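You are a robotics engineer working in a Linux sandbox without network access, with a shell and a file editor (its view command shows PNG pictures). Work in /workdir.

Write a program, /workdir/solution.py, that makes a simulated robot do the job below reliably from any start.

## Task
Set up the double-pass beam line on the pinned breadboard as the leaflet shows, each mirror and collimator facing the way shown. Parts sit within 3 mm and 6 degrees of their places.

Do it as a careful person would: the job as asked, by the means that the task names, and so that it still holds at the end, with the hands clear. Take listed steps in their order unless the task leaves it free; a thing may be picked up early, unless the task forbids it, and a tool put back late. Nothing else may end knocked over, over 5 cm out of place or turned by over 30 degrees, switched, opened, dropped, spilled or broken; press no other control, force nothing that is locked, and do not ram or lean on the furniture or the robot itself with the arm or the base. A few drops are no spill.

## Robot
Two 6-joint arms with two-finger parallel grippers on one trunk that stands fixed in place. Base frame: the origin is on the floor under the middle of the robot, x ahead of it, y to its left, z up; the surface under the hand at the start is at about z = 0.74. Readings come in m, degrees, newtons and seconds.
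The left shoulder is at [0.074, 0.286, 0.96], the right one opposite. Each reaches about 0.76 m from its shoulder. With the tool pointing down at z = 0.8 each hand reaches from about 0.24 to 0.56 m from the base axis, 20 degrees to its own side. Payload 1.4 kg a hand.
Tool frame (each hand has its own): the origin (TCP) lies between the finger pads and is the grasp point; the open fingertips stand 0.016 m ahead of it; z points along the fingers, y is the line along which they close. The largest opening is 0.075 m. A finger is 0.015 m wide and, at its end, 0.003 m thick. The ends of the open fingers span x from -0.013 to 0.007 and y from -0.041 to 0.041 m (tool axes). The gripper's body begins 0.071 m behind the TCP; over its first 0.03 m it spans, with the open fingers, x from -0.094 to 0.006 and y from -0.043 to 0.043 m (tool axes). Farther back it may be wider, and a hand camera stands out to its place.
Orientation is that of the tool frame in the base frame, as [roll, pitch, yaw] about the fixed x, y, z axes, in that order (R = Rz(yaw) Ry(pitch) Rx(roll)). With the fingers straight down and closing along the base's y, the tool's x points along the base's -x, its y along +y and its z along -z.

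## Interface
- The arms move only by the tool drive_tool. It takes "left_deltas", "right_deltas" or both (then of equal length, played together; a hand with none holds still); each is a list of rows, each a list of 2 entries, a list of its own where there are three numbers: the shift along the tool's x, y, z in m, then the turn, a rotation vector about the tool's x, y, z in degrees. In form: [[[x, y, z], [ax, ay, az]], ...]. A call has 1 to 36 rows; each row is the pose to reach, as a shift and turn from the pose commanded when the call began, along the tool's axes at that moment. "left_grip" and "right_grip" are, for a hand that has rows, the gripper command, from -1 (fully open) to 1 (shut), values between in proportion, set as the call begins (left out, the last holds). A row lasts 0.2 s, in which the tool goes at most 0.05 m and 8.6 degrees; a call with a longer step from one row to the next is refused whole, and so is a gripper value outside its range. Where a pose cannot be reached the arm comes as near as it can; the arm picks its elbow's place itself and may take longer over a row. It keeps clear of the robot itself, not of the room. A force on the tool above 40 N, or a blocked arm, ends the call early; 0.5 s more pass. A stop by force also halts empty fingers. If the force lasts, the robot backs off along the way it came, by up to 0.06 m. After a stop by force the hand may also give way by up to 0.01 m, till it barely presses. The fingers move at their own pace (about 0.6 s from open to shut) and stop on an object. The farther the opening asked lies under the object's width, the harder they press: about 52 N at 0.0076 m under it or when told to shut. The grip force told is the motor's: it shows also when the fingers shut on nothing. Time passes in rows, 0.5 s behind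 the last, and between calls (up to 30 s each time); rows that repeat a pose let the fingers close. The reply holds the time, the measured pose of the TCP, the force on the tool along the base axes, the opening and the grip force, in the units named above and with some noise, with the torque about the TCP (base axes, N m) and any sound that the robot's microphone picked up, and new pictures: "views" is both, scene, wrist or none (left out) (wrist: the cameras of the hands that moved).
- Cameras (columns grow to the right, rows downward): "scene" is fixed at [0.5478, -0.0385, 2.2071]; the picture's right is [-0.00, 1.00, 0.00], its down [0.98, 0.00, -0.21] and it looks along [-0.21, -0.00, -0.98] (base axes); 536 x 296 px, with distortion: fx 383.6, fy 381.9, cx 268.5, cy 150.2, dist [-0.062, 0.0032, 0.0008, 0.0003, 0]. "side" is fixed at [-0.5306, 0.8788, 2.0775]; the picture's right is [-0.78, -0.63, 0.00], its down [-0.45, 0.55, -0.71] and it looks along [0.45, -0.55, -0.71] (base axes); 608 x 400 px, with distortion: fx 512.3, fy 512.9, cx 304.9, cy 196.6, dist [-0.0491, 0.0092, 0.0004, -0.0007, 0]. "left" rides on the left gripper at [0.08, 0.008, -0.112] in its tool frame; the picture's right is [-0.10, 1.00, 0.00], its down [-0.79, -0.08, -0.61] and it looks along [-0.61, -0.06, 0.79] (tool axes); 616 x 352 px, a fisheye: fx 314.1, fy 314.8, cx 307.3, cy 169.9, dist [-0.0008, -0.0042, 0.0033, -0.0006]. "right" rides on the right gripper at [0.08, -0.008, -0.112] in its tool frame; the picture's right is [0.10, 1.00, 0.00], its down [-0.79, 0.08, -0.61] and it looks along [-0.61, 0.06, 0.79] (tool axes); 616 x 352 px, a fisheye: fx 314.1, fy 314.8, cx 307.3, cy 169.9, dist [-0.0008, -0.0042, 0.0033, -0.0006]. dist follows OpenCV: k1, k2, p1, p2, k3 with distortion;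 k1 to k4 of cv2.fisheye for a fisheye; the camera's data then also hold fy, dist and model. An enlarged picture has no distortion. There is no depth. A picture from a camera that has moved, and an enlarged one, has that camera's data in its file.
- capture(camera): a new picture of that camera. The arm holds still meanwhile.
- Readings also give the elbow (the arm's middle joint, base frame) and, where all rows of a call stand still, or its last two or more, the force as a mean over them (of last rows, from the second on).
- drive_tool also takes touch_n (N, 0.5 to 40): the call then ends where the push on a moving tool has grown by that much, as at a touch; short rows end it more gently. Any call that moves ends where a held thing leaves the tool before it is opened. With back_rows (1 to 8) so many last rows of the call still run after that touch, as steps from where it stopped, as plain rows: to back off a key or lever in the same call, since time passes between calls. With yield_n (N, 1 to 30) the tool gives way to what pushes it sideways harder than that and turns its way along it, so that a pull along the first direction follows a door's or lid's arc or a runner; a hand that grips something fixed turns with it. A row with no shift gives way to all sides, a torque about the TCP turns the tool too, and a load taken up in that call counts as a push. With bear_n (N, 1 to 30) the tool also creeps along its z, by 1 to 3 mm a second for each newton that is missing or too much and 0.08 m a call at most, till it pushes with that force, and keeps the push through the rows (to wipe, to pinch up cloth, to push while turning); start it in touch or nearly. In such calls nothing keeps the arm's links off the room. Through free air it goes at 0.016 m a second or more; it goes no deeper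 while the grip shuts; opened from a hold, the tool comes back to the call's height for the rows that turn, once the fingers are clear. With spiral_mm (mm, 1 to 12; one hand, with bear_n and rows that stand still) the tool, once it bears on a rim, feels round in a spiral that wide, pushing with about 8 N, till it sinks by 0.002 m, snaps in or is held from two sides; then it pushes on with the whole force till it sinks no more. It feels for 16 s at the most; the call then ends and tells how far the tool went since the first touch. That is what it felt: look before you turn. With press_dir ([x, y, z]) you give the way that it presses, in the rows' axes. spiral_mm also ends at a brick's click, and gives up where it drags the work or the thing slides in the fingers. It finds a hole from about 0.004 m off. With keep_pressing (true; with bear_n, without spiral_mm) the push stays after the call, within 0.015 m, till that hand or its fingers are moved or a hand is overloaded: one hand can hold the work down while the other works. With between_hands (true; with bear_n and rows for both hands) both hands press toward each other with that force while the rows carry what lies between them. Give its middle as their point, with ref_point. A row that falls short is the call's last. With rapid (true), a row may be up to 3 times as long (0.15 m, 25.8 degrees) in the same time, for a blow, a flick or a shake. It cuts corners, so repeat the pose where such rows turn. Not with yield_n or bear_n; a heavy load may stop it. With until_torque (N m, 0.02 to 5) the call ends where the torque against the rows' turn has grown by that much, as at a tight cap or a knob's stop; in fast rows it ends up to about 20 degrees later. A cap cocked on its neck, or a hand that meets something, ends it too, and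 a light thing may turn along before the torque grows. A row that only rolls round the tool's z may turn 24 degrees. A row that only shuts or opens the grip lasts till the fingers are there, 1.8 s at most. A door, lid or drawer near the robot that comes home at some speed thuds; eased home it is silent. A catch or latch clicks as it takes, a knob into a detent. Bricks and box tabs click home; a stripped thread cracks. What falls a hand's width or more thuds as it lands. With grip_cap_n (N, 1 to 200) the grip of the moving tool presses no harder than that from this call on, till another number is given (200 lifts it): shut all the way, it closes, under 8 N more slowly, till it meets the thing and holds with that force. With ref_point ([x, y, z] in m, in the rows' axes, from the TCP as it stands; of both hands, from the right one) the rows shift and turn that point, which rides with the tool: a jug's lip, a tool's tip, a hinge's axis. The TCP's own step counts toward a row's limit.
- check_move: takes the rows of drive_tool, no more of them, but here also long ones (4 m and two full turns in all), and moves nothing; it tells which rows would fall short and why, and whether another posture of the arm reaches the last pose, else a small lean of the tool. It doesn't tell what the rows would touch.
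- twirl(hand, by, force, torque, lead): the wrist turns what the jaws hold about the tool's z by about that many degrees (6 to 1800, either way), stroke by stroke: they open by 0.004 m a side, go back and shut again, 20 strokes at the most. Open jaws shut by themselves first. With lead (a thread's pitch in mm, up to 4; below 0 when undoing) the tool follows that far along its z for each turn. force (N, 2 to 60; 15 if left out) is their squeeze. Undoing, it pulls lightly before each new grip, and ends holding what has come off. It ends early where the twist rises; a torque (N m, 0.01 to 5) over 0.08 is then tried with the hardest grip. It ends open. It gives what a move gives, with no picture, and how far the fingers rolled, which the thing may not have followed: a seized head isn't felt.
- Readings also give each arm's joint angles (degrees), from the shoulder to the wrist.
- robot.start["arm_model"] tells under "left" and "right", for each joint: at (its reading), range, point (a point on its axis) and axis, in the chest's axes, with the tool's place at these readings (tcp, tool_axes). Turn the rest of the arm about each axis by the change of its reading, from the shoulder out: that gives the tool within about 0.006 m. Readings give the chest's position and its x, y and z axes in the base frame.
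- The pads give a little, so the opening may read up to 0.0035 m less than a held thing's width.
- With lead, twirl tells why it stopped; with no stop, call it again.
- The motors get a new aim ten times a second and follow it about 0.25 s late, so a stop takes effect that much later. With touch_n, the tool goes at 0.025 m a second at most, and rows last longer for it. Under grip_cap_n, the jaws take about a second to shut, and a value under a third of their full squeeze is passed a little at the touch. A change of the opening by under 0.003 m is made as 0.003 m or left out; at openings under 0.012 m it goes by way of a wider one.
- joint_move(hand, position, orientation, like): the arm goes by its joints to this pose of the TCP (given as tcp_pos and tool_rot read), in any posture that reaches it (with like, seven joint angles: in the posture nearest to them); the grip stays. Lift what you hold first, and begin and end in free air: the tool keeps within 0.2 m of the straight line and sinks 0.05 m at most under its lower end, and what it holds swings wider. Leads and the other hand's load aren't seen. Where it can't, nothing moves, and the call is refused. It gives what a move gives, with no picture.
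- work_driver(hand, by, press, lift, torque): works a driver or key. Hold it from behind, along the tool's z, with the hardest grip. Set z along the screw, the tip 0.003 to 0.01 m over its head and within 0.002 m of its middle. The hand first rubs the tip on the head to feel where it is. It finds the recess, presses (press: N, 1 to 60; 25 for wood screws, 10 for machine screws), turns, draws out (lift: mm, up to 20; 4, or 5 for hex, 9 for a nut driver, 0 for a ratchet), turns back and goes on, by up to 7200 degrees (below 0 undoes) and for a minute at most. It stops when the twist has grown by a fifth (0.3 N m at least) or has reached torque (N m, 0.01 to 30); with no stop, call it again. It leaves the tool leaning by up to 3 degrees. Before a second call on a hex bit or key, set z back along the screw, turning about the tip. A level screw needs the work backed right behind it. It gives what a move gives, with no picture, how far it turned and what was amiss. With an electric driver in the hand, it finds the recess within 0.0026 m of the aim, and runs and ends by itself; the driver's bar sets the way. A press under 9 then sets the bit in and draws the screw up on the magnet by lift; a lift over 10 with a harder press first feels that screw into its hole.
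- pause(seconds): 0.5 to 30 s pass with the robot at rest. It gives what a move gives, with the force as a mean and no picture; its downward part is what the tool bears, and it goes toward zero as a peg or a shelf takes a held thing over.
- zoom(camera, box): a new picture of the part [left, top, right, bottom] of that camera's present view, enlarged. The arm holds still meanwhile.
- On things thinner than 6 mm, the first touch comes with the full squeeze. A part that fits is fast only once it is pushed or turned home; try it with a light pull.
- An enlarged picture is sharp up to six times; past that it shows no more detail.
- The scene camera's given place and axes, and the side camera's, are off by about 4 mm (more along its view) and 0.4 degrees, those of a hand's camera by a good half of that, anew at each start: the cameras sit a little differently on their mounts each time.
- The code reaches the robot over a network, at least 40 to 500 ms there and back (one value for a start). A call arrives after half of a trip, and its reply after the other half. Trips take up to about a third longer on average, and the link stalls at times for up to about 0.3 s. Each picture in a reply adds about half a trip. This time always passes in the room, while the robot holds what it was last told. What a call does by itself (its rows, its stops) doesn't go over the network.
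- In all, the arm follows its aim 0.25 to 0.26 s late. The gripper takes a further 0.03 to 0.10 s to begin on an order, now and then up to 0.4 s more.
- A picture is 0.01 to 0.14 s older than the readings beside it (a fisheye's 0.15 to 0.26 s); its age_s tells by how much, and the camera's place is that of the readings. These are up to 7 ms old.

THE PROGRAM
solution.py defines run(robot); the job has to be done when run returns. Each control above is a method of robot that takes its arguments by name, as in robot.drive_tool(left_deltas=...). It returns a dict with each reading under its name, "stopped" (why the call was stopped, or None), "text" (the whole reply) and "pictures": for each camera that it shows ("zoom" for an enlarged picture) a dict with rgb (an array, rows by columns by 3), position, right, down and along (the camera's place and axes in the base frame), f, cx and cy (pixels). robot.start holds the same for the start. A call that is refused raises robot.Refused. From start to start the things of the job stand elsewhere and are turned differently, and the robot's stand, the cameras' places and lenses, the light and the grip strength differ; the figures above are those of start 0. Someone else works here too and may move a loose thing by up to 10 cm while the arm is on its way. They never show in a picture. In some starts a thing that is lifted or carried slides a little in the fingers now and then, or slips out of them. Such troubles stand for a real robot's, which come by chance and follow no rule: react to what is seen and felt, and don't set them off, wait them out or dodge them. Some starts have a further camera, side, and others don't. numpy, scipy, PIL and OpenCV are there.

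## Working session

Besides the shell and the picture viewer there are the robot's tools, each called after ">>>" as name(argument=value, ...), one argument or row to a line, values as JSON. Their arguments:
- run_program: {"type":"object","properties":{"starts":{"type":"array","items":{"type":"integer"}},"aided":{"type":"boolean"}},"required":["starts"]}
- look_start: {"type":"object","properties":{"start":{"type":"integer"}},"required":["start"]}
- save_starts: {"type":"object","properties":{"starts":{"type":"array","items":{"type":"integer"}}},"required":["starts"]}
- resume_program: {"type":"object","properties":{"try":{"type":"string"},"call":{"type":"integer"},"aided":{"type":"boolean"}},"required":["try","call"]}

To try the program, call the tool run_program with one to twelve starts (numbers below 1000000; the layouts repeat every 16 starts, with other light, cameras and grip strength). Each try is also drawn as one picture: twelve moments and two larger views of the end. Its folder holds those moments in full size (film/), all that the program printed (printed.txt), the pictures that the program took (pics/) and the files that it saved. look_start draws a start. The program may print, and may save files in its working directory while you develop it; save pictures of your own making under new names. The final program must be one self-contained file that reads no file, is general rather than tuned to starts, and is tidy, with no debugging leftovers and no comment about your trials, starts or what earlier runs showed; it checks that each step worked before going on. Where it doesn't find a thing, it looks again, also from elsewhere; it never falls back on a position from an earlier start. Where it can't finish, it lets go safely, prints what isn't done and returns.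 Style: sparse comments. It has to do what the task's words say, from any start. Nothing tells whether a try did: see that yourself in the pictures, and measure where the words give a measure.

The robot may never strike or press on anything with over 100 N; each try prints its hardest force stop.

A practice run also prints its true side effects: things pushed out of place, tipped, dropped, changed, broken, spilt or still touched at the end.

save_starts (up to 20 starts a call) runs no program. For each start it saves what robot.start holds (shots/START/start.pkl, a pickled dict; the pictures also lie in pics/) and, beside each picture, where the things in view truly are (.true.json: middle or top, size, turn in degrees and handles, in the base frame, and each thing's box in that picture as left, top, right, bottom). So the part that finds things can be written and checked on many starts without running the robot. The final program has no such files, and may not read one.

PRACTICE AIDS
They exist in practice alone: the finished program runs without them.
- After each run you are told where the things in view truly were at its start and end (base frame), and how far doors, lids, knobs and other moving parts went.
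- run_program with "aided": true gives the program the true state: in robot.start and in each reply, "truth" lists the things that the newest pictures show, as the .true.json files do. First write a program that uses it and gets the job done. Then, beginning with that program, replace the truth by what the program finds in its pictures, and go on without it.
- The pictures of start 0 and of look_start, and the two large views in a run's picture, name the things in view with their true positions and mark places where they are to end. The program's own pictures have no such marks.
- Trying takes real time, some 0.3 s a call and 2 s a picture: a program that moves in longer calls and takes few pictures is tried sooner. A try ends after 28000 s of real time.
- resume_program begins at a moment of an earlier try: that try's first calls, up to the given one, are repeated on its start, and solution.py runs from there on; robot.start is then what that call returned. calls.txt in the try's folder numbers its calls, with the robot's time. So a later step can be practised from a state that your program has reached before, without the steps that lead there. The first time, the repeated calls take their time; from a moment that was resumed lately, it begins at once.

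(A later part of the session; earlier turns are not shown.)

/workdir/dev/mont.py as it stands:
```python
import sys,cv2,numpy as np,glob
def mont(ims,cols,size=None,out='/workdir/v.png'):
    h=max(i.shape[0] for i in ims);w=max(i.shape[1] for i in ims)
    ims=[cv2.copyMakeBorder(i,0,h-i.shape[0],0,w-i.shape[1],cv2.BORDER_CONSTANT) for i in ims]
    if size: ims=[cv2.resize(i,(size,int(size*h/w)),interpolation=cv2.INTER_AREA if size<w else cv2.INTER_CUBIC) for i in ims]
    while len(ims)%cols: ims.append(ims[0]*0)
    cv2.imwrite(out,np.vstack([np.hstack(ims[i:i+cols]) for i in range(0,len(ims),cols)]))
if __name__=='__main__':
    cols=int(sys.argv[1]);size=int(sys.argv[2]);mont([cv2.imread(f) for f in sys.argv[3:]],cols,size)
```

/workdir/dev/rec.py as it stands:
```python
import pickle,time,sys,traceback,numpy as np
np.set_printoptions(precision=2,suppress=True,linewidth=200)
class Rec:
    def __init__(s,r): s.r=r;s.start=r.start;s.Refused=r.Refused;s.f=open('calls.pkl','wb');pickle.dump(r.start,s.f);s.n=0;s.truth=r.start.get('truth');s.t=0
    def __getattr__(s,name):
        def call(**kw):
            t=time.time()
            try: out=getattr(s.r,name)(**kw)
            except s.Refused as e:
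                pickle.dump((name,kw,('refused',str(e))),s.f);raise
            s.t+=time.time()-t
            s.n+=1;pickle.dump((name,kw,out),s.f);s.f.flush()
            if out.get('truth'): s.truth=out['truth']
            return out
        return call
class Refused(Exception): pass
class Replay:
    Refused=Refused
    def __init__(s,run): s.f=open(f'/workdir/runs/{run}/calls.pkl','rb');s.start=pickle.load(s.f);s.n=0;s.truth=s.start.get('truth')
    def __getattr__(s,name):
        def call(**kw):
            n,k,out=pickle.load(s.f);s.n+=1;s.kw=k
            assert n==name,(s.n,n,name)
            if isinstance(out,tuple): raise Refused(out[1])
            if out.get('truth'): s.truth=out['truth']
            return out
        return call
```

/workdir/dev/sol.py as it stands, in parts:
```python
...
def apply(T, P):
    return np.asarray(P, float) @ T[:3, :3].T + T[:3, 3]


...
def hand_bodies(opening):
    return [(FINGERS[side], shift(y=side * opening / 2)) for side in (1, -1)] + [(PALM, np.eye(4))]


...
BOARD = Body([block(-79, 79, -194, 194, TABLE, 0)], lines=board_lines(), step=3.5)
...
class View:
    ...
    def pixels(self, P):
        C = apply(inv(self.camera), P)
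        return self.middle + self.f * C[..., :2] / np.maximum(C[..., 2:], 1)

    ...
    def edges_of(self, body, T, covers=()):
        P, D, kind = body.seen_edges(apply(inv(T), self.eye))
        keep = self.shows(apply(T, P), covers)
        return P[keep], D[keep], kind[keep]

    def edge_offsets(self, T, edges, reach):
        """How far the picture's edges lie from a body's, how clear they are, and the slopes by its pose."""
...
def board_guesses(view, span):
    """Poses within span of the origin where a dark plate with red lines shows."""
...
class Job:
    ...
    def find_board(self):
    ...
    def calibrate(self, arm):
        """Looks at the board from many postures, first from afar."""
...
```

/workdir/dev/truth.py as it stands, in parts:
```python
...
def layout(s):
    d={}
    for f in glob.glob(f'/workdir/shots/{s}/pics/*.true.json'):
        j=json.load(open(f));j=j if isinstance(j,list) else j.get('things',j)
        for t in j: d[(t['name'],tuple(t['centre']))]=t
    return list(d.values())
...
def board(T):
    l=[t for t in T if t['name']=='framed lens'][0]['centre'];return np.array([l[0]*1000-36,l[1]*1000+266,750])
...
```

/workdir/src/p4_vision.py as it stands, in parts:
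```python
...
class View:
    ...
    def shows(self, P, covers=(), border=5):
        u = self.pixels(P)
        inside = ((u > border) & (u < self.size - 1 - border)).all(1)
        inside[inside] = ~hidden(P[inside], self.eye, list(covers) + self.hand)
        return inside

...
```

```bash
cd /workdir; cat runs/010_*/log.txt
```

```text
4 right [ 68.34  11.18 123.08  25.06 131.09  60.87] (array([-48.76, -67.34, -12.22,  -0.98,   2.45,   0.46]), np.float64(0.61), 1041)
6 right [ 66.94  -1.58 137.35  30.68 130.25  68.09] (array([ 3.55, -1.57, -0.4 ,  0.02,  0.4 , -0.33]), np.float64(0.66), 1008)
8 right [ 13.88  32.17  73.29  72.46  68.89 -17.35] (array([ 6.05, -2.71, -2.69,  0.74, -1.46,  0.39]), np.float64(0.95), 713)
10 right [ 10.23 -19.63 149.8   12.36  68.37 -34.8 ] (array([ 0.13,  0.24, -3.51, -0.71, -0.15,  0.12]), np.float64(0.73), 989)
12 right [ 59.56  45.02  61.31  67.95 114.79 100.03] (array([ 1.2 , -1.11,  1.36, -0.07,  0.08,  0.18]), np.float64(0.69), 900)
14 right [-22.62  21.74 106.6   57.44  45.26 -98.66] (array([ 1.37, -0.78,  1.43, -0.03, -0.21, -0.24]), np.float64(0.75), 901)
16 right [ 37.41  14.84 111.44  26.35  87.92  31.16] (array([ 0.63,  1.22,  0.68, -0.01, -0.09,  0.03]), np.float64(0.86), 701)
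18 right [ 51.1   45.09  56.89  71.56 105.   -23.88] (array([ 0.6 , -1.49, -0.72, -0.01,  0.22,  0.1 ]), np.float64(0.95), 472)
20 right [ 22.43  20.49 106.38  40.32  92.82 -73.21] (array([ 0.23, -1.42,  0.35,  0.04, -0.06, -0.09]), np.float64(0.9), 574)
23 right [27.68 18.18 84.75 69.74 97.12 96.84] (array([ 1.19, -1.17,  0.24, -0.16, -0.09,  0.08]), np.float64(0.94), 582)
26 right [  5.9   10.02 122.23  23.4   53.21 -69.22] (array([ 0.9 , -0.42,  0.71,  0.14, -0.15, -0.1 ]), np.float64(0.85), 749)
28 right [ 53.42  24.57  97.36  51.05 117.92  45.94] (array([0.31, 0.27, 0.17, 0.09, 0.15, 0.04]), np.float64(0.84), 940)
[ 0.31 -0.02  0.14 -1.63  1.72  0.13  0.    0.09  0.05  0.39  0.9   0.39 -0.18 -0.04 -0.04 -0.02 -0.03 -0.02 -0.93 -0.95 -2.64  0.25  0.03  0.05 -8.28 -3.52  5.68  0.11 -1.1   0.44] 
 [ 1.79  0.24  0.37  0.18  0.05  0.25  0.01  0.02  0.08  0.14  0.24  0.37  0.07  0.06  0.06  0.05  0.06  0.05  0.58  0.48  0.41  0.05  0.15  0.19  7.31 12.26  1.54  0.08  0.13  1.79] 
 [0.97 0.48 0.47 0.06 0.13 0.11] [451.24 -67.34 750.  ]
49 left [ 76.91  24.46 106.12  29.56 131.18  64.23] (array([ 8.55, 12.75, -1.8 ,  1.01,  0.65, -0.03]), np.float64(0.61), 946)
51 left [ 16.69  -7.14 141.88   9.01  65.31 -10.71] None
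53 left [23.96 41.25 62.03 74.89 77.87  5.75] (array([-0.48,  0.74, -8.11,  0.71,  0.1 , -0.51]), np.float64(0.95), 761)
55 left [ 59.69  38.29  60.14  69.67 106.94  98.13] (array([-1.89,  3.  , -1.44,  0.05,  0.06, -0.05]), np.float64(0.87), 938)
57 left [ 49.02  -3.58 132.51  14.55 101.83  34.67] (array([-0.29, -1.06,  0.59, -0.11,  0.14, -0.11]), np.float64(0.78), 1049)
59 left [ 56.9   32.36  80.03  41.09 104.21  -9.43] (array([ 0.54,  0.34, -0.61, -0.01, -0.04, -0.08]), np.float64(0.88), 639)
61 left [ 34.31  30.07  95.85  21.64  66.62 -34.76] (array([-0.17, -1.43,  0.67, -0.26, -0.09, -0.16]), np.float64(0.86), 686)
63 left [  8.8   42.37  67.89  73.18  51.85 -82.37] (array([ 0.27, -0.34,  0.15, -0.15, -0.  , -0.02]), np.float64(0.74), 900)
65 left [41.33 21.63 87.74 52.85 87.9  62.57] (array([-0.17,  0.22,  0.01,  0.01,  0.03,  0.04]), np.float64(0.88), 973)
67 left [ 44.74  45.44  52.02  70.3   95.88 -52.42] (array([ 0.12,  0.07,  0.25,  0.06, -0.09,  0.  ]), np.float64(0.89), 636)
69 left [ 30.16   3.85 120.49  26.08  85.32 -46.23] (array([ 0.94,  0.62,  0.03, -0.06,  0.04,  0.15]), np.float64(0.82), 750)
71 left [45.88 47.81 55.34 65.26 91.4  45.58] (array([-0.65, -0.03, -0.09,  0.05,  0.  , -0.01]), np.float64(0.89), 844)
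73 left [ 27.34  41.09  64.    66.06  73.93 -67.4 ] (array([-0.23, -0.25,  0.2 , -0.  ,  0.02, -0.01]), np.float64(0.87), 699)
[ 0.04 -0.36  0.12 -0.31 -0.08  0.17  0.    0.04  0.06  0.28  0.51  0.28 -0.33 -0.07 -0.02 -0.01 -0.06 -0.06 -0.28 -0.   -3.21 -0.11 -0.27 -0.21 -5.01 -6.66 -1.58  0.11 -0.52  0.39] 
 [ 1.75  0.28  0.45  0.18  0.06  0.25  0.01  0.02  0.09  0.12  0.25  0.36  0.06  0.06  0.06  0.04  0.07  0.06  0.57  0.49  0.45  0.05  0.15  0.19 11.25 11.97  2.    0.12  0.14  1.75] 
 [0.31 0.28 0.16 0.04 0.05 0.06] [451.24 -67.34 750.  ]
time 175.66320610046387 169.18891668319702
4 right [ 68.4    9.57 122.28  25.62 131.56  60.85] None
6 right [ 79.52 -14.1  145.68  36.64 134.52  75.35] None
9 left [ 79.32 -13.55 145.13  36.09 134.43  75.46] None
12 right [ 44.33  -0.19 136.82   6.09 119.89  34.63] (array([108.31, -69.62,  -7.49,  -2.2 ,   0.25,  -0.99]), np.float64(0.63), 1152)
14 right [ 44.08  15.95 120.98  13.53 125.3   41.1 ] (array([ 1.26, -0.43,  0.8 ,  0.01,  0.08,  0.07]), np.float64(0.61), 970)
16 right [ 9.15 31.19 88.6  34.97 76.82  3.9 ] (array([-3.64,  5.34, -8.5 , -0.98,  0.73, -0.17]), np.float64(0.57), 982)
18 right [ 46.87  49.75  49.89  62.81 117.72  80.8 ] (array([-4.78, -2.77,  0.96, -0.01,  0.31,  0.22]), np.float64(0.79), 1007)
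20 right [-15.22  48.85  62.11  66.34  47.61 -88.43] (array([ 2.55, -2.29, -2.85,  0.16,  0.95,  0.38]), np.float64(0.76), 865)
22 right [ 16.99  53.17  53.2   59.29  95.3  -78.13] (array([ 0.85, -2.17, -3.05, -0.29, -0.09, -0.22]), np.float64(0.87), 497)
25 right [ 22.08  30.78  83.13  47.21 103.44  77.86] (array([ 4.77, -3.77,  0.34,  0.08, -0.11, -0.15]), np.float64(0.81), 616)
27 right [ 6.51 53.86 47.64 65.08 78.12 27.92] (array([ 1.07, -1.04,  0.22,  0.21,  0.24, -0.01]), np.float64(0.88), 707)
29 right [ 32.89  48.98  56.23  57.85 109.21  -3.99] (array([ 0.62, -1.18,  0.17,  0.07,  0.03, -0.06]), np.float64(0.9), 779)
31 right [  7.42  13.95 118.53  10.65  70.04 -37.35] (array([ 1.56, -0.4 , -0.05, -0.1 ,  0.18, -0.18]), np.float64(0.66), 1035)
33 right [  7.27  40.    76.63  41.42  56.56 -64.04] (array([-0.67,  0.43,  0.64, -0.07,  0.11,  0.09]), np.float64(0.84), 719)
35 right [ 22.24  18.32  97.12  40.78 103.57  -4.21] (array([ 1.98, -0.76, -0.04, -0.07,  0.01, -0.02]), np.float64(0.84), 999)
[ -0.76   0.51  -1.53  -0.38  -2.01   0.     0.     0.03   0.08   0.36   0.45   0.31  -0.21   0.02   0.02  -0.05  -0.04  -0.06  -3.07  -0.83  -4.05  -0.19   0.13   0.19  -4.98 -11.53   0.03  -0.33
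  -0.48  -0.59] 
 [ 1.72  0.35  0.45  0.21  0.07  0.25  0.01  0.02  0.09  0.17  0.29  0.37  0.09  0.05  0.05  0.05  0.06  0.07  0.59  0.56  0.48  0.05  0.15  0.19  7.07 16.4   2.4   0.09  0.16  1.72] 
 [1.11 0.91 0.36 0.09 0.26 0.1 ] [608.31 -69.62 750.  ]
56 left [ 56.04  33.1   94.72  17.81 121.34  39.64] (array([-0.56, 15.91, -3.62,  2.79,  0.37,  0.39]), np.float64(0.76), 949)
58 left [28.89 33.57 87.34 24.28 80.34 16.48] (array([-0.79,  0.23, -0.92,  0.11, -0.5 , -0.09]), np.float64(0.71), 945)
60 left [26.99 46.16 51.39 62.16 82.1  -1.39] (array([ 0.54,  1.76, -1.98,  0.07,  0.18, -0.05]), np.float64(0.83), 929)
62 left [  9.66  26.73 100.85  20.59  60.11 -18.98] (array([ 1.32, -0.32,  3.18, -0.15, -0.12,  0.12]), np.float64(0.64), 1150)
64 left [ 28.51  47.98  51.55  61.03  94.36 101.09] (array([-1.54,  3.25, -0.85, -0.03, -0.  , -0.02]), np.float64(0.88), 456)
66 left [ 13.51  44.72  62.8   48.91  63.29 -59.32] (array([ 0.19,  0.29,  0.44, -0.01,  0.06, -0.11]), np.float64(0.81), 763)
68 left [ 38.03  20.07 106.69  18.49 109.99   6.74] (array([ 2.47,  1.61,  0.06, -0.01,  0.02,  0.21]), np.float64(0.76), 983)
70 left [46.61 39.16 70.17 37.42 97.73 25.67] (array([-0.73, -0.11, -0.43, -0.03,  0.11, -0.08]), np.float64(0.87), 758)
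72 left [ 20.5   26.58  94.38  26.41  84.27 -35.85] (array([ 0.84, -0.73,  0.25,  0.04, -0.07,  0.04]), np.float64(0.73), 1032)
74 left [ 39.36  52.9   46.76  56.3  102.07  -5.09] (array([-0.02,  0.09,  0.16,  0.08, -0.05, -0.02]), np.float64(0.87), 881)
76 left [ 52.16  43.34  72.6   35.41 120.82  59.52] (array([ 0.02, -0.45,  0.58, -0.11, -0.04, -0.08]), np.float64(0.81), 1022)
78 left [ 35.25  28.56 101.03   7.63  85.31 -16.41] (array([ 0.62, -0.34, -1.28, -0.03,  0.16,  0.01]), np.float64(0.8), 838)
[ 0.44  0.22 -0.66 -0.35 -1.    1.92  0.    0.03  0.07  0.41  0.49  0.28 -0.26 -0.06 -0.01  0.01 -0.03 -0.1  -0.05  1.4  -1.9  -0.04 -0.02 -0.04  4.95 -1.66  1.35 -0.14 -0.81 -0.73] 
 [ 1.68  0.45  0.5   0.23  0.08  0.26  0.01  0.02  0.09  0.2   0.27  0.37  0.06  0.05  0.05  0.05  0.05  0.05  0.59  0.7   0.66  0.06  0.15  0.2  10.81 16.14  2.71  0.12  0.15  1.68] 
 [0.54 0.43 0.43 0.04 0.06 0.07] [608.31 -69.62 750.  ]
time 197.4808967113495 190.51801419258118
```

```bash
cd /workdir/dev; cat > viz.py <<'E'
import cv2,numpy as np,sol
from sol import *
from mont import mont
def base(v,sc=1.5,gamma=0.8): return cv2.resize((255*(v.rgb[:,:,::-1]/255.)**gamma).astype(np.uint8),None,fx=sc,fy=sc,interpolation=cv2.INTER_CUBIC)
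def dots(im,v,U,cols,r=7):
    sc=im.shape[1]/v.size[0]
    for (x,y),c in zip(U,cols):
        if abs(x)<3000 and abs(y)<3000: cv2.circle(im,(int((x+.5)*sc*8-4),int((y+.5)*sc*8-4)),r,c,-1,cv2.LINE_AA,3)
    return im
def drawfit(im,v,body,T,covers=(),r=7):
    E=v.edges_of(body,T,covers)
    if len(E[0])==0: return im
    o,w,J=v.edge_offsets(T,E,2);s=np.sqrt(w)*np.exp(-.5*(o/.9)**2)
    return dots(im,v,v.pixels(apply(T,E[0])),[(0,255,0) if k>.5 else (255,0,255) for k in s],r)
def label(im,t,y=18): cv2.putText(im,t,(5,y),0,.6,(0,0,0),4);cv2.putText(im,t,(5,y),0,.6,(0,255,255),1);return im
def loadviews(run):
    import pickle
    return [View(p,c,[(b,T@t,2.5) for b,t in hand_bodies(o)]) for p,c,T,o in pickle.load(open(f'/workdir/runs/{run}/views.pkl','rb'))]
E
cat > t1.py <<'E'
from rec import *
from viz import *
r=Replay('010_start6');j=Job(r);ims=[];fb=sol.fit_board
def f(view,doubt,covers=(),span=0):
    out=fb(view,doubt,covers,span);im=base(view,1)
    if out: drawfit(im,view,BOARD,out.T,r=6)
    else:
        for T in board_guesses(view,span or 50)[:1]: drawfit(im,view,BOARD,T,r=6)
    ims.append(label(im,str(out and round(out.score,2))));return out
sol.fit_board=f
j.find_board();j.calibrate(j.arms[0]);mont([ims[i] for i in (0,1,3,5,6,9)],3)
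E
python3 t1.py
```

```text
(no output)
```

View /workdir/v.png

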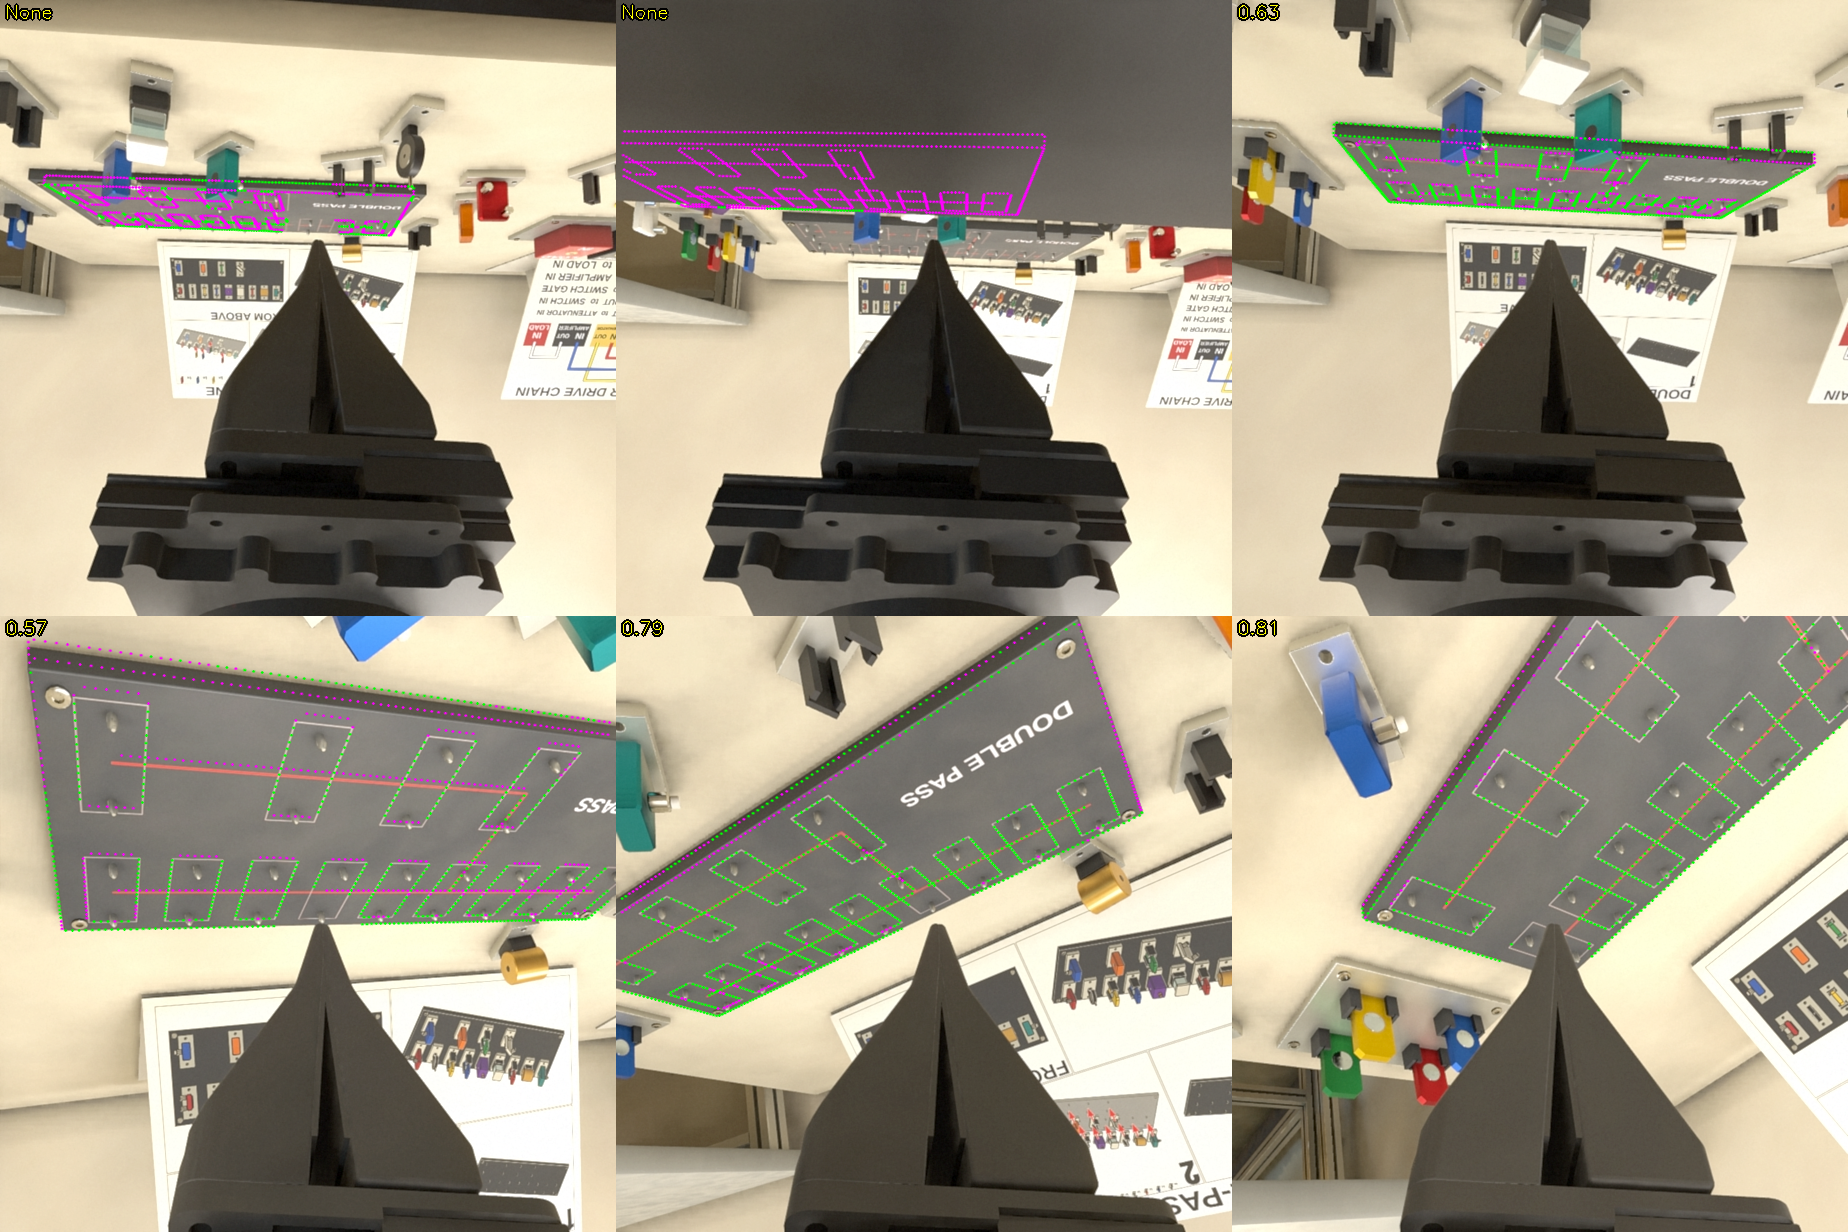

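```bash
cd /workdir/dev; cat > t2.py <<'E'
from rec import *
from viz import *
V=loadviews('010_start0');print(len(V))
ims=[]
for i,v in enumerate(V):
    im=base(v,1)
    for x in range(-300,401,100):
        P=np.array([(x,y,-10) for y in range(-500,601,5)]);P=P[v.shows(P)];dots(im,v,v.pixels(P),[(0,0,255)]*len(P),5)
    for y in range(-500,601,100):
        P=np.array([(x,y,-10) for x in range(-300,401,5)]);P=P[v.shows(P)];dots(im,v,v.pixels(P),[(255,0,0)]*len(P),5)
    for x in range(-300,401,100):
        for y in range(-500,601,100):
            P=np.array([(x,y,-10.)])
            if v.shows(P)[0]: cv2.putText(im,f'{x//100},{y//100}',tuple(v.pixels(P)[0].astype(int)),0,.5,(0,90,0),2)
    ims.append(label(im,str(i)));print(i,v.eye)
mont([ims[i] for i in (1,2,5,-7,-4,-1)],3)
E
python3 t2.py
```

```text
18
0 [-420.82 -312.74  227.06]
1 [-275.9  -307.21  218.23]
2 [-118.   -303.14  217.16]
3 [-427.93 -170.33  224.98]
4 [-277.46 -167.98  219.92]
5 [-120.66 -165.52  219.67]
6 [-429.69  -30.62  231.5 ]
7 [-279.04  -27.87  224.63]
8 [-120.6   -26.48  222.85]
9 [-428.33   74.15  219.99]
10 [-276.45   74.35  215.85]
11 [-118.64   77.06  217.54]
12 [-428.32  217.41  219.39]
13 [-278.32  215.11  215.42]
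14 [-120.28  217.48  216.79]
15 [-353.12  330.6   272.25]
16 [-214.52  330.89  263.02]
17 [-48.98 327.8  262.39]
```

View /workdir/v.png

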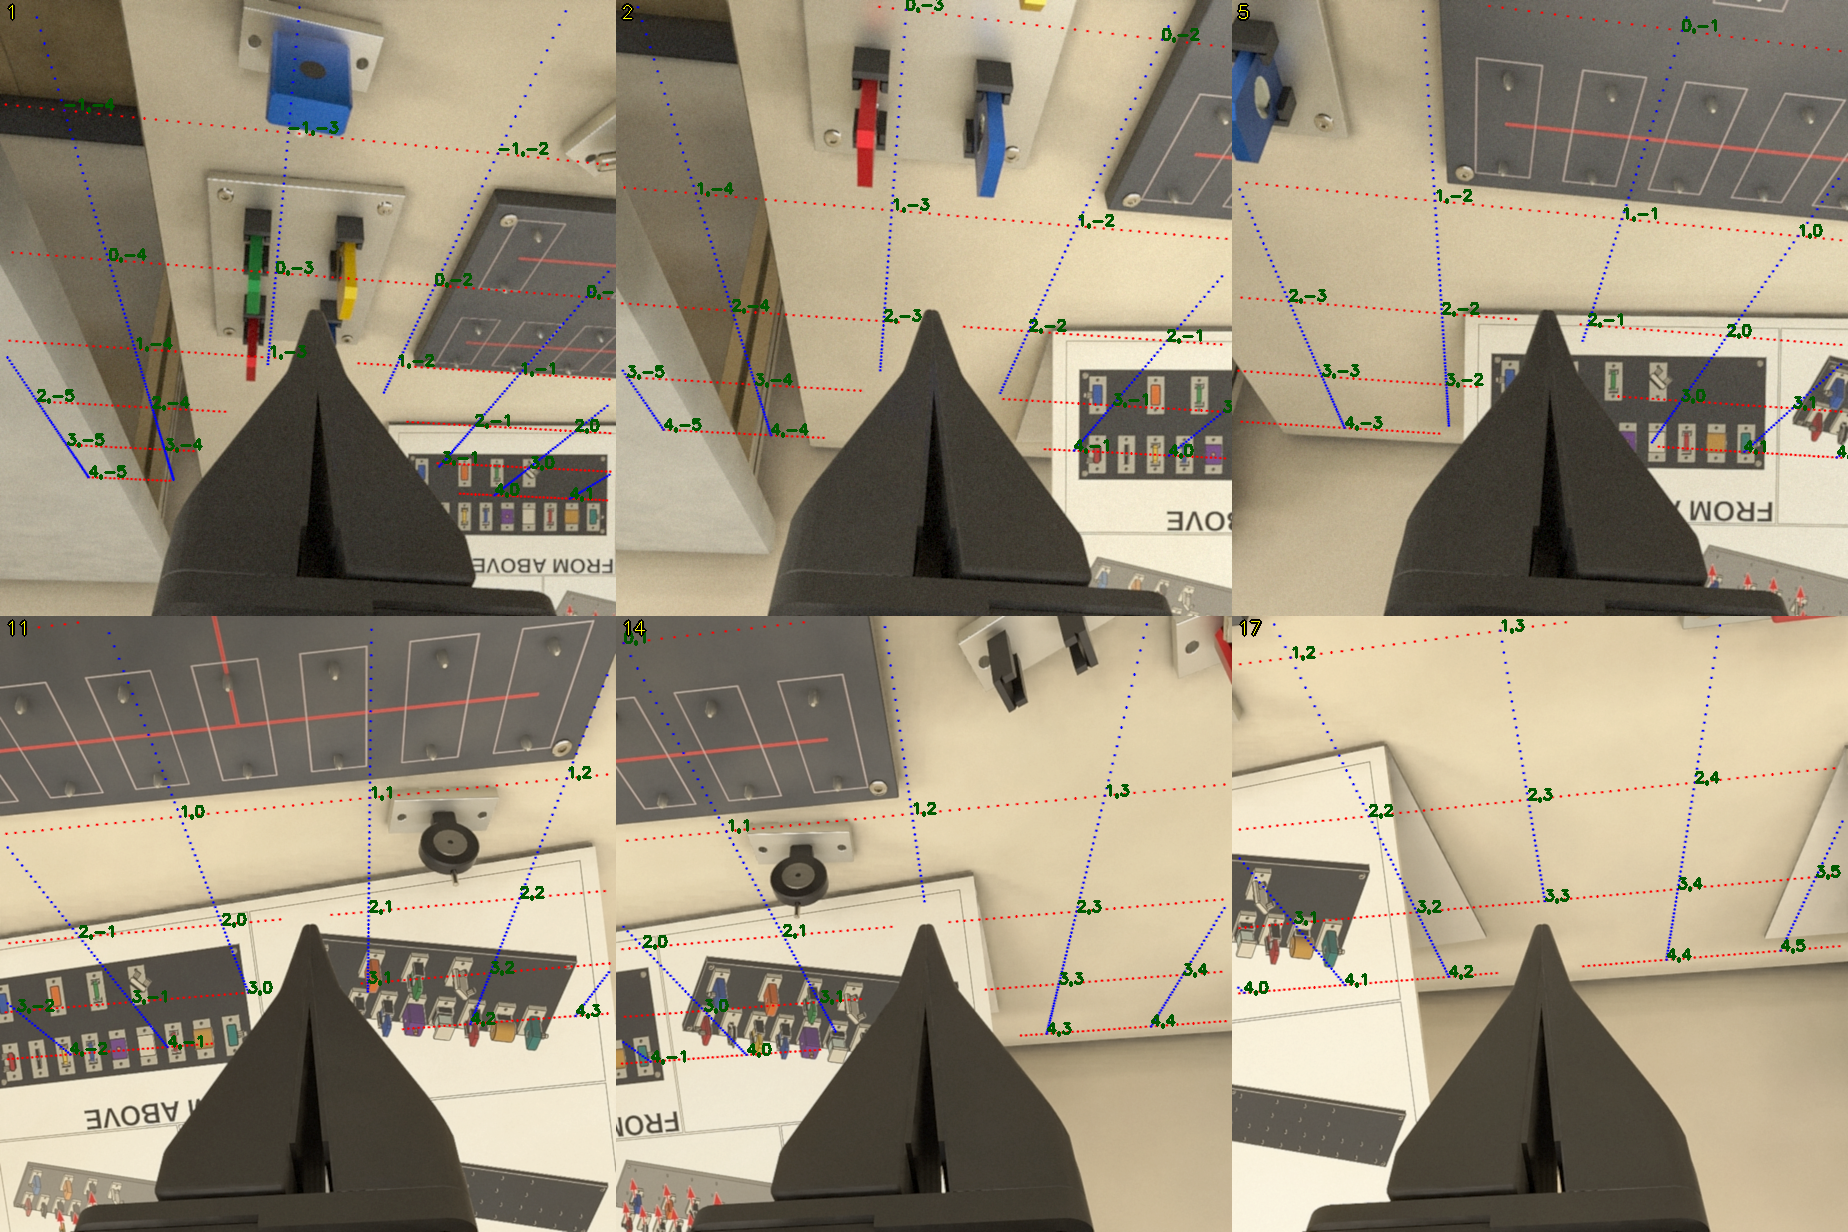

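```bash
cd /workdir/dev; cat > t3.py <<'E'
import pickle,cv2,numpy as np,truth
from mont import mont
a=np.array([166,222,-10]);b=np.array([200,-187,-10]);up=np.array([165,14,270])
segs=[(a,b),(a,a+up),(b,b+up),(a+up,b+up),((-255,-368,-10),(-255,600,-10)),((-255,-368,-10),(420,-368,-10)),((-230,400,-10),(120,400,-10))]
ims=[]
for s in (1,2,4,5,6,8,9,11,12,13,14,15):
    st=pickle.load(open(f'../shots/{s}/start.pkl','rb'));p=st['pictures']['scene'];B=truth.board(truth.layout(s))
    R=np.array([p['right'],p['down'],p['along']]);K=np.array([[p['f'],0,p['cx']],[0,p.get('fy',p['f']),p['cy']],[0,0,1]])
    im=cv2.resize(p['rgb'][:,:,::-1],None,fx=2,fy=2,interpolation=cv2.INTER_CUBIC)
    for u,v in segs:
        P=(np.linspace(u,v,40)+B)/1000-p['position'];U=cv2.projectPoints(P@R.T,np.zeros(3),np.zeros(3),K,np.array(p.get('dist',[0]*5),float))[0][:,0]
        for x,y in U: cv2.circle(im,(int(2*x),int(2*y)),2,(0,0,255),-1)
    ims.append(im)
mont(ims,3,640)
E
python3 t3.py
```

```text
(no output)
```

View /workdir/v.png

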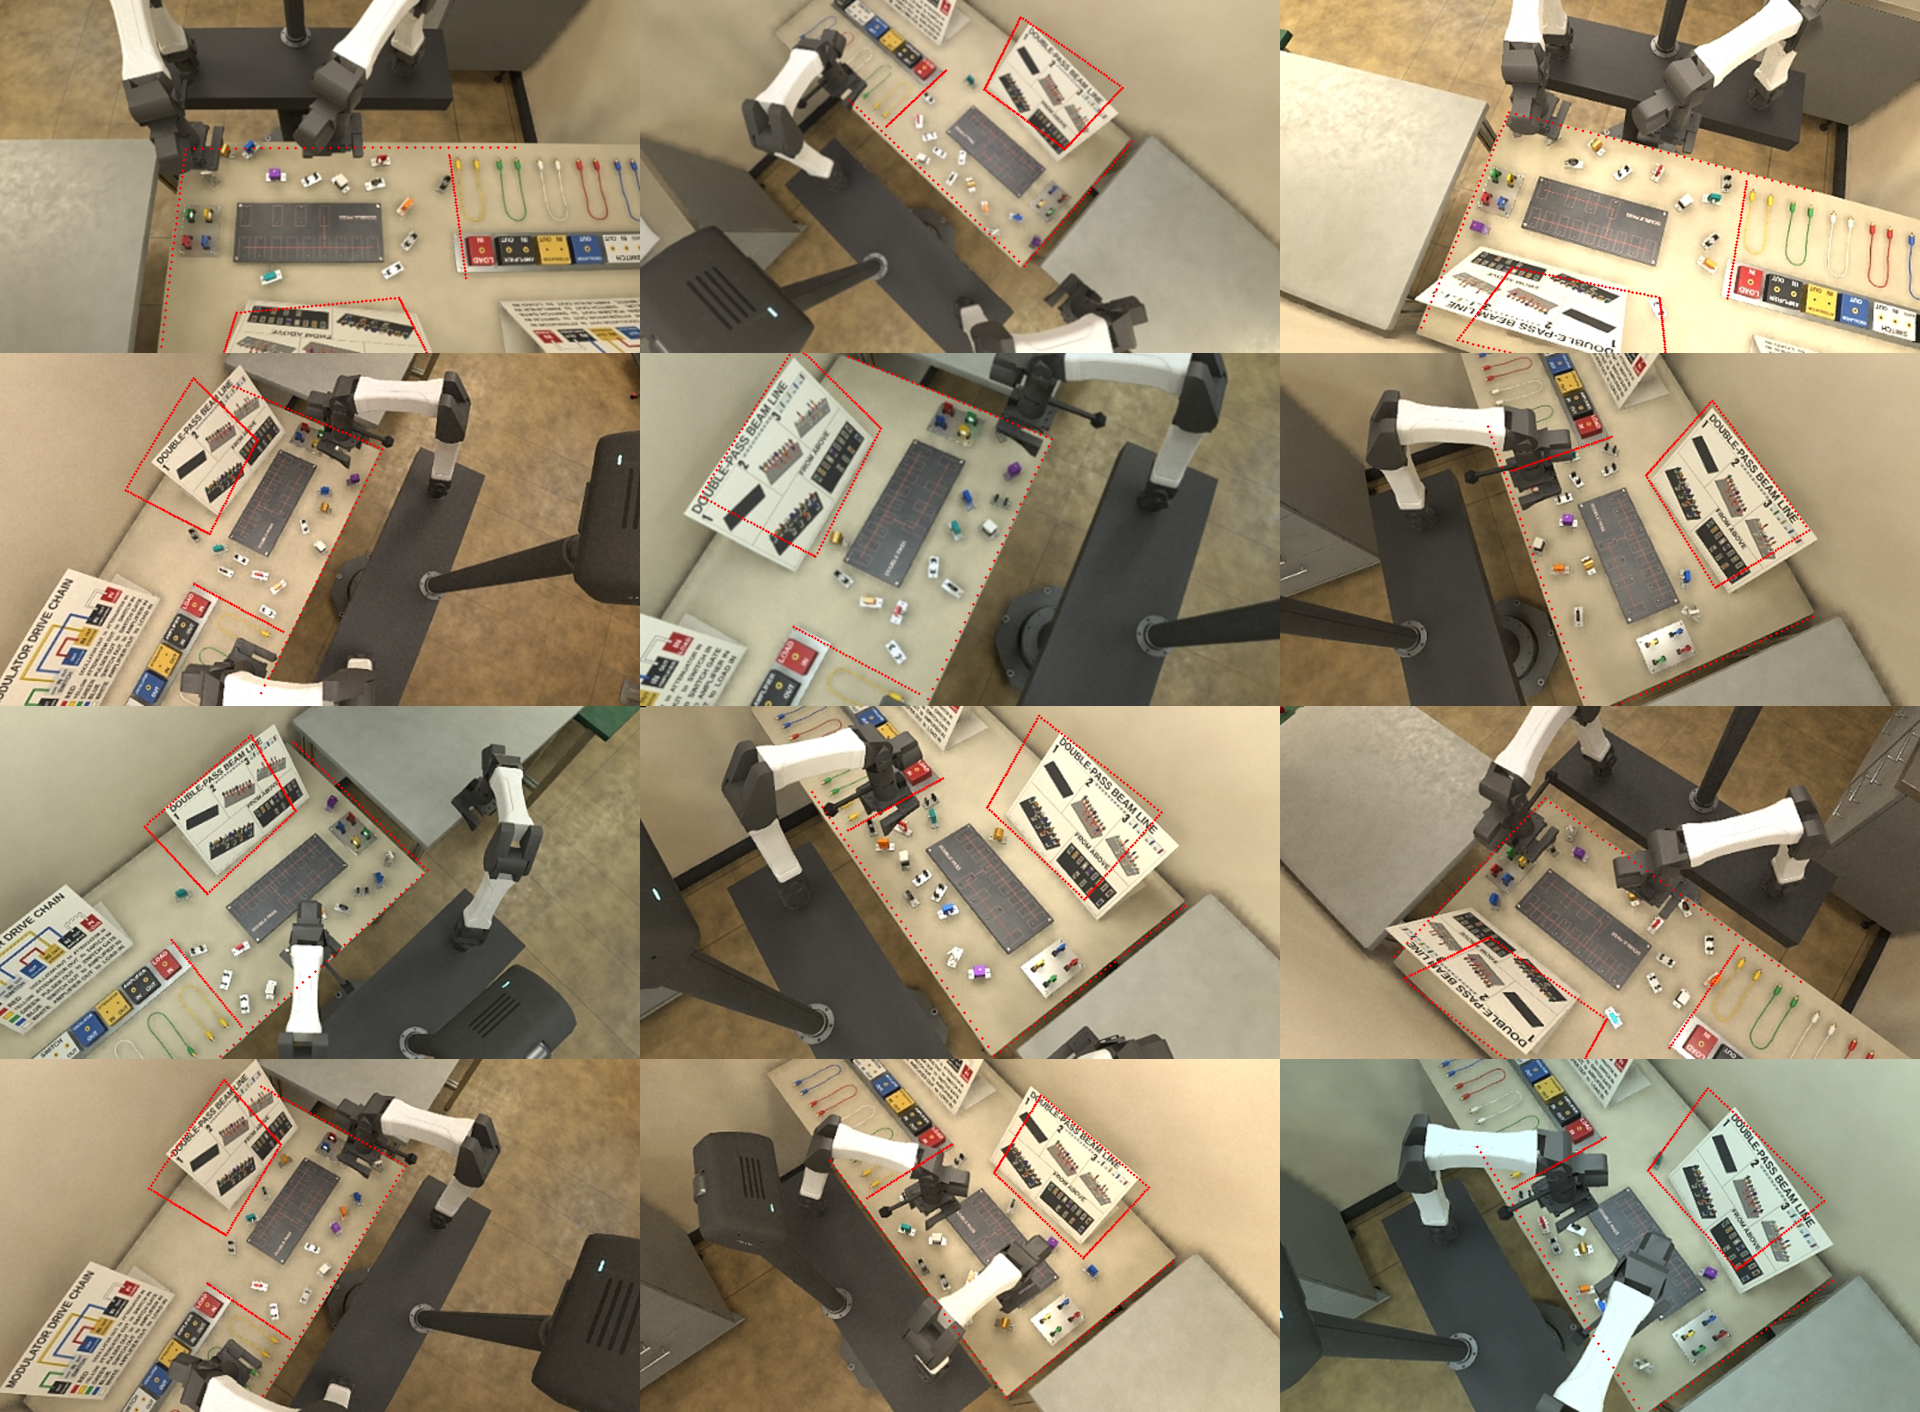

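```bash
cd /workdir/dev; cat > t4.py <<'E'
from rec import *
from viz import *
V=loadviews('010_start6');ims=[]
for i,v in enumerate(V): print(i,v.eye);ims.append(label(base(v,1,1.5),str(i)))
mont([ims[i] for i in (3,4,6,7,9,12)],3)
E
python3 t4.py
```

```text
0 [-428.25 -313.6   219.26]
1 [-281.25 -311.89  215.51]
2 [-153.58 -314.17  171.67]
3 [-428.99 -174.03  218.1 ]
4 [-279.6  -175.09  215.65]
5 [-152.94 -176.18  172.06]
6 [-428.65  -34.51  219.93]
7 [-280.34  -34.66  217.44]
8 [-150.81  -34.91  174.11]
9 [-428.3    74.07  218.57]
10 [-277.82   75.78  221.84]
11 [-106.42  213.76  175.33]
12 [-427.41  214.41  219.45]
13 [-279.87  214.49  217.37]
14 [-151.41  214.38  172.85]
15 [-429.51  353.26  221.63]
16 [-277.29  353.03  216.14]
17 [-151.86  354.09  171.8 ]
```

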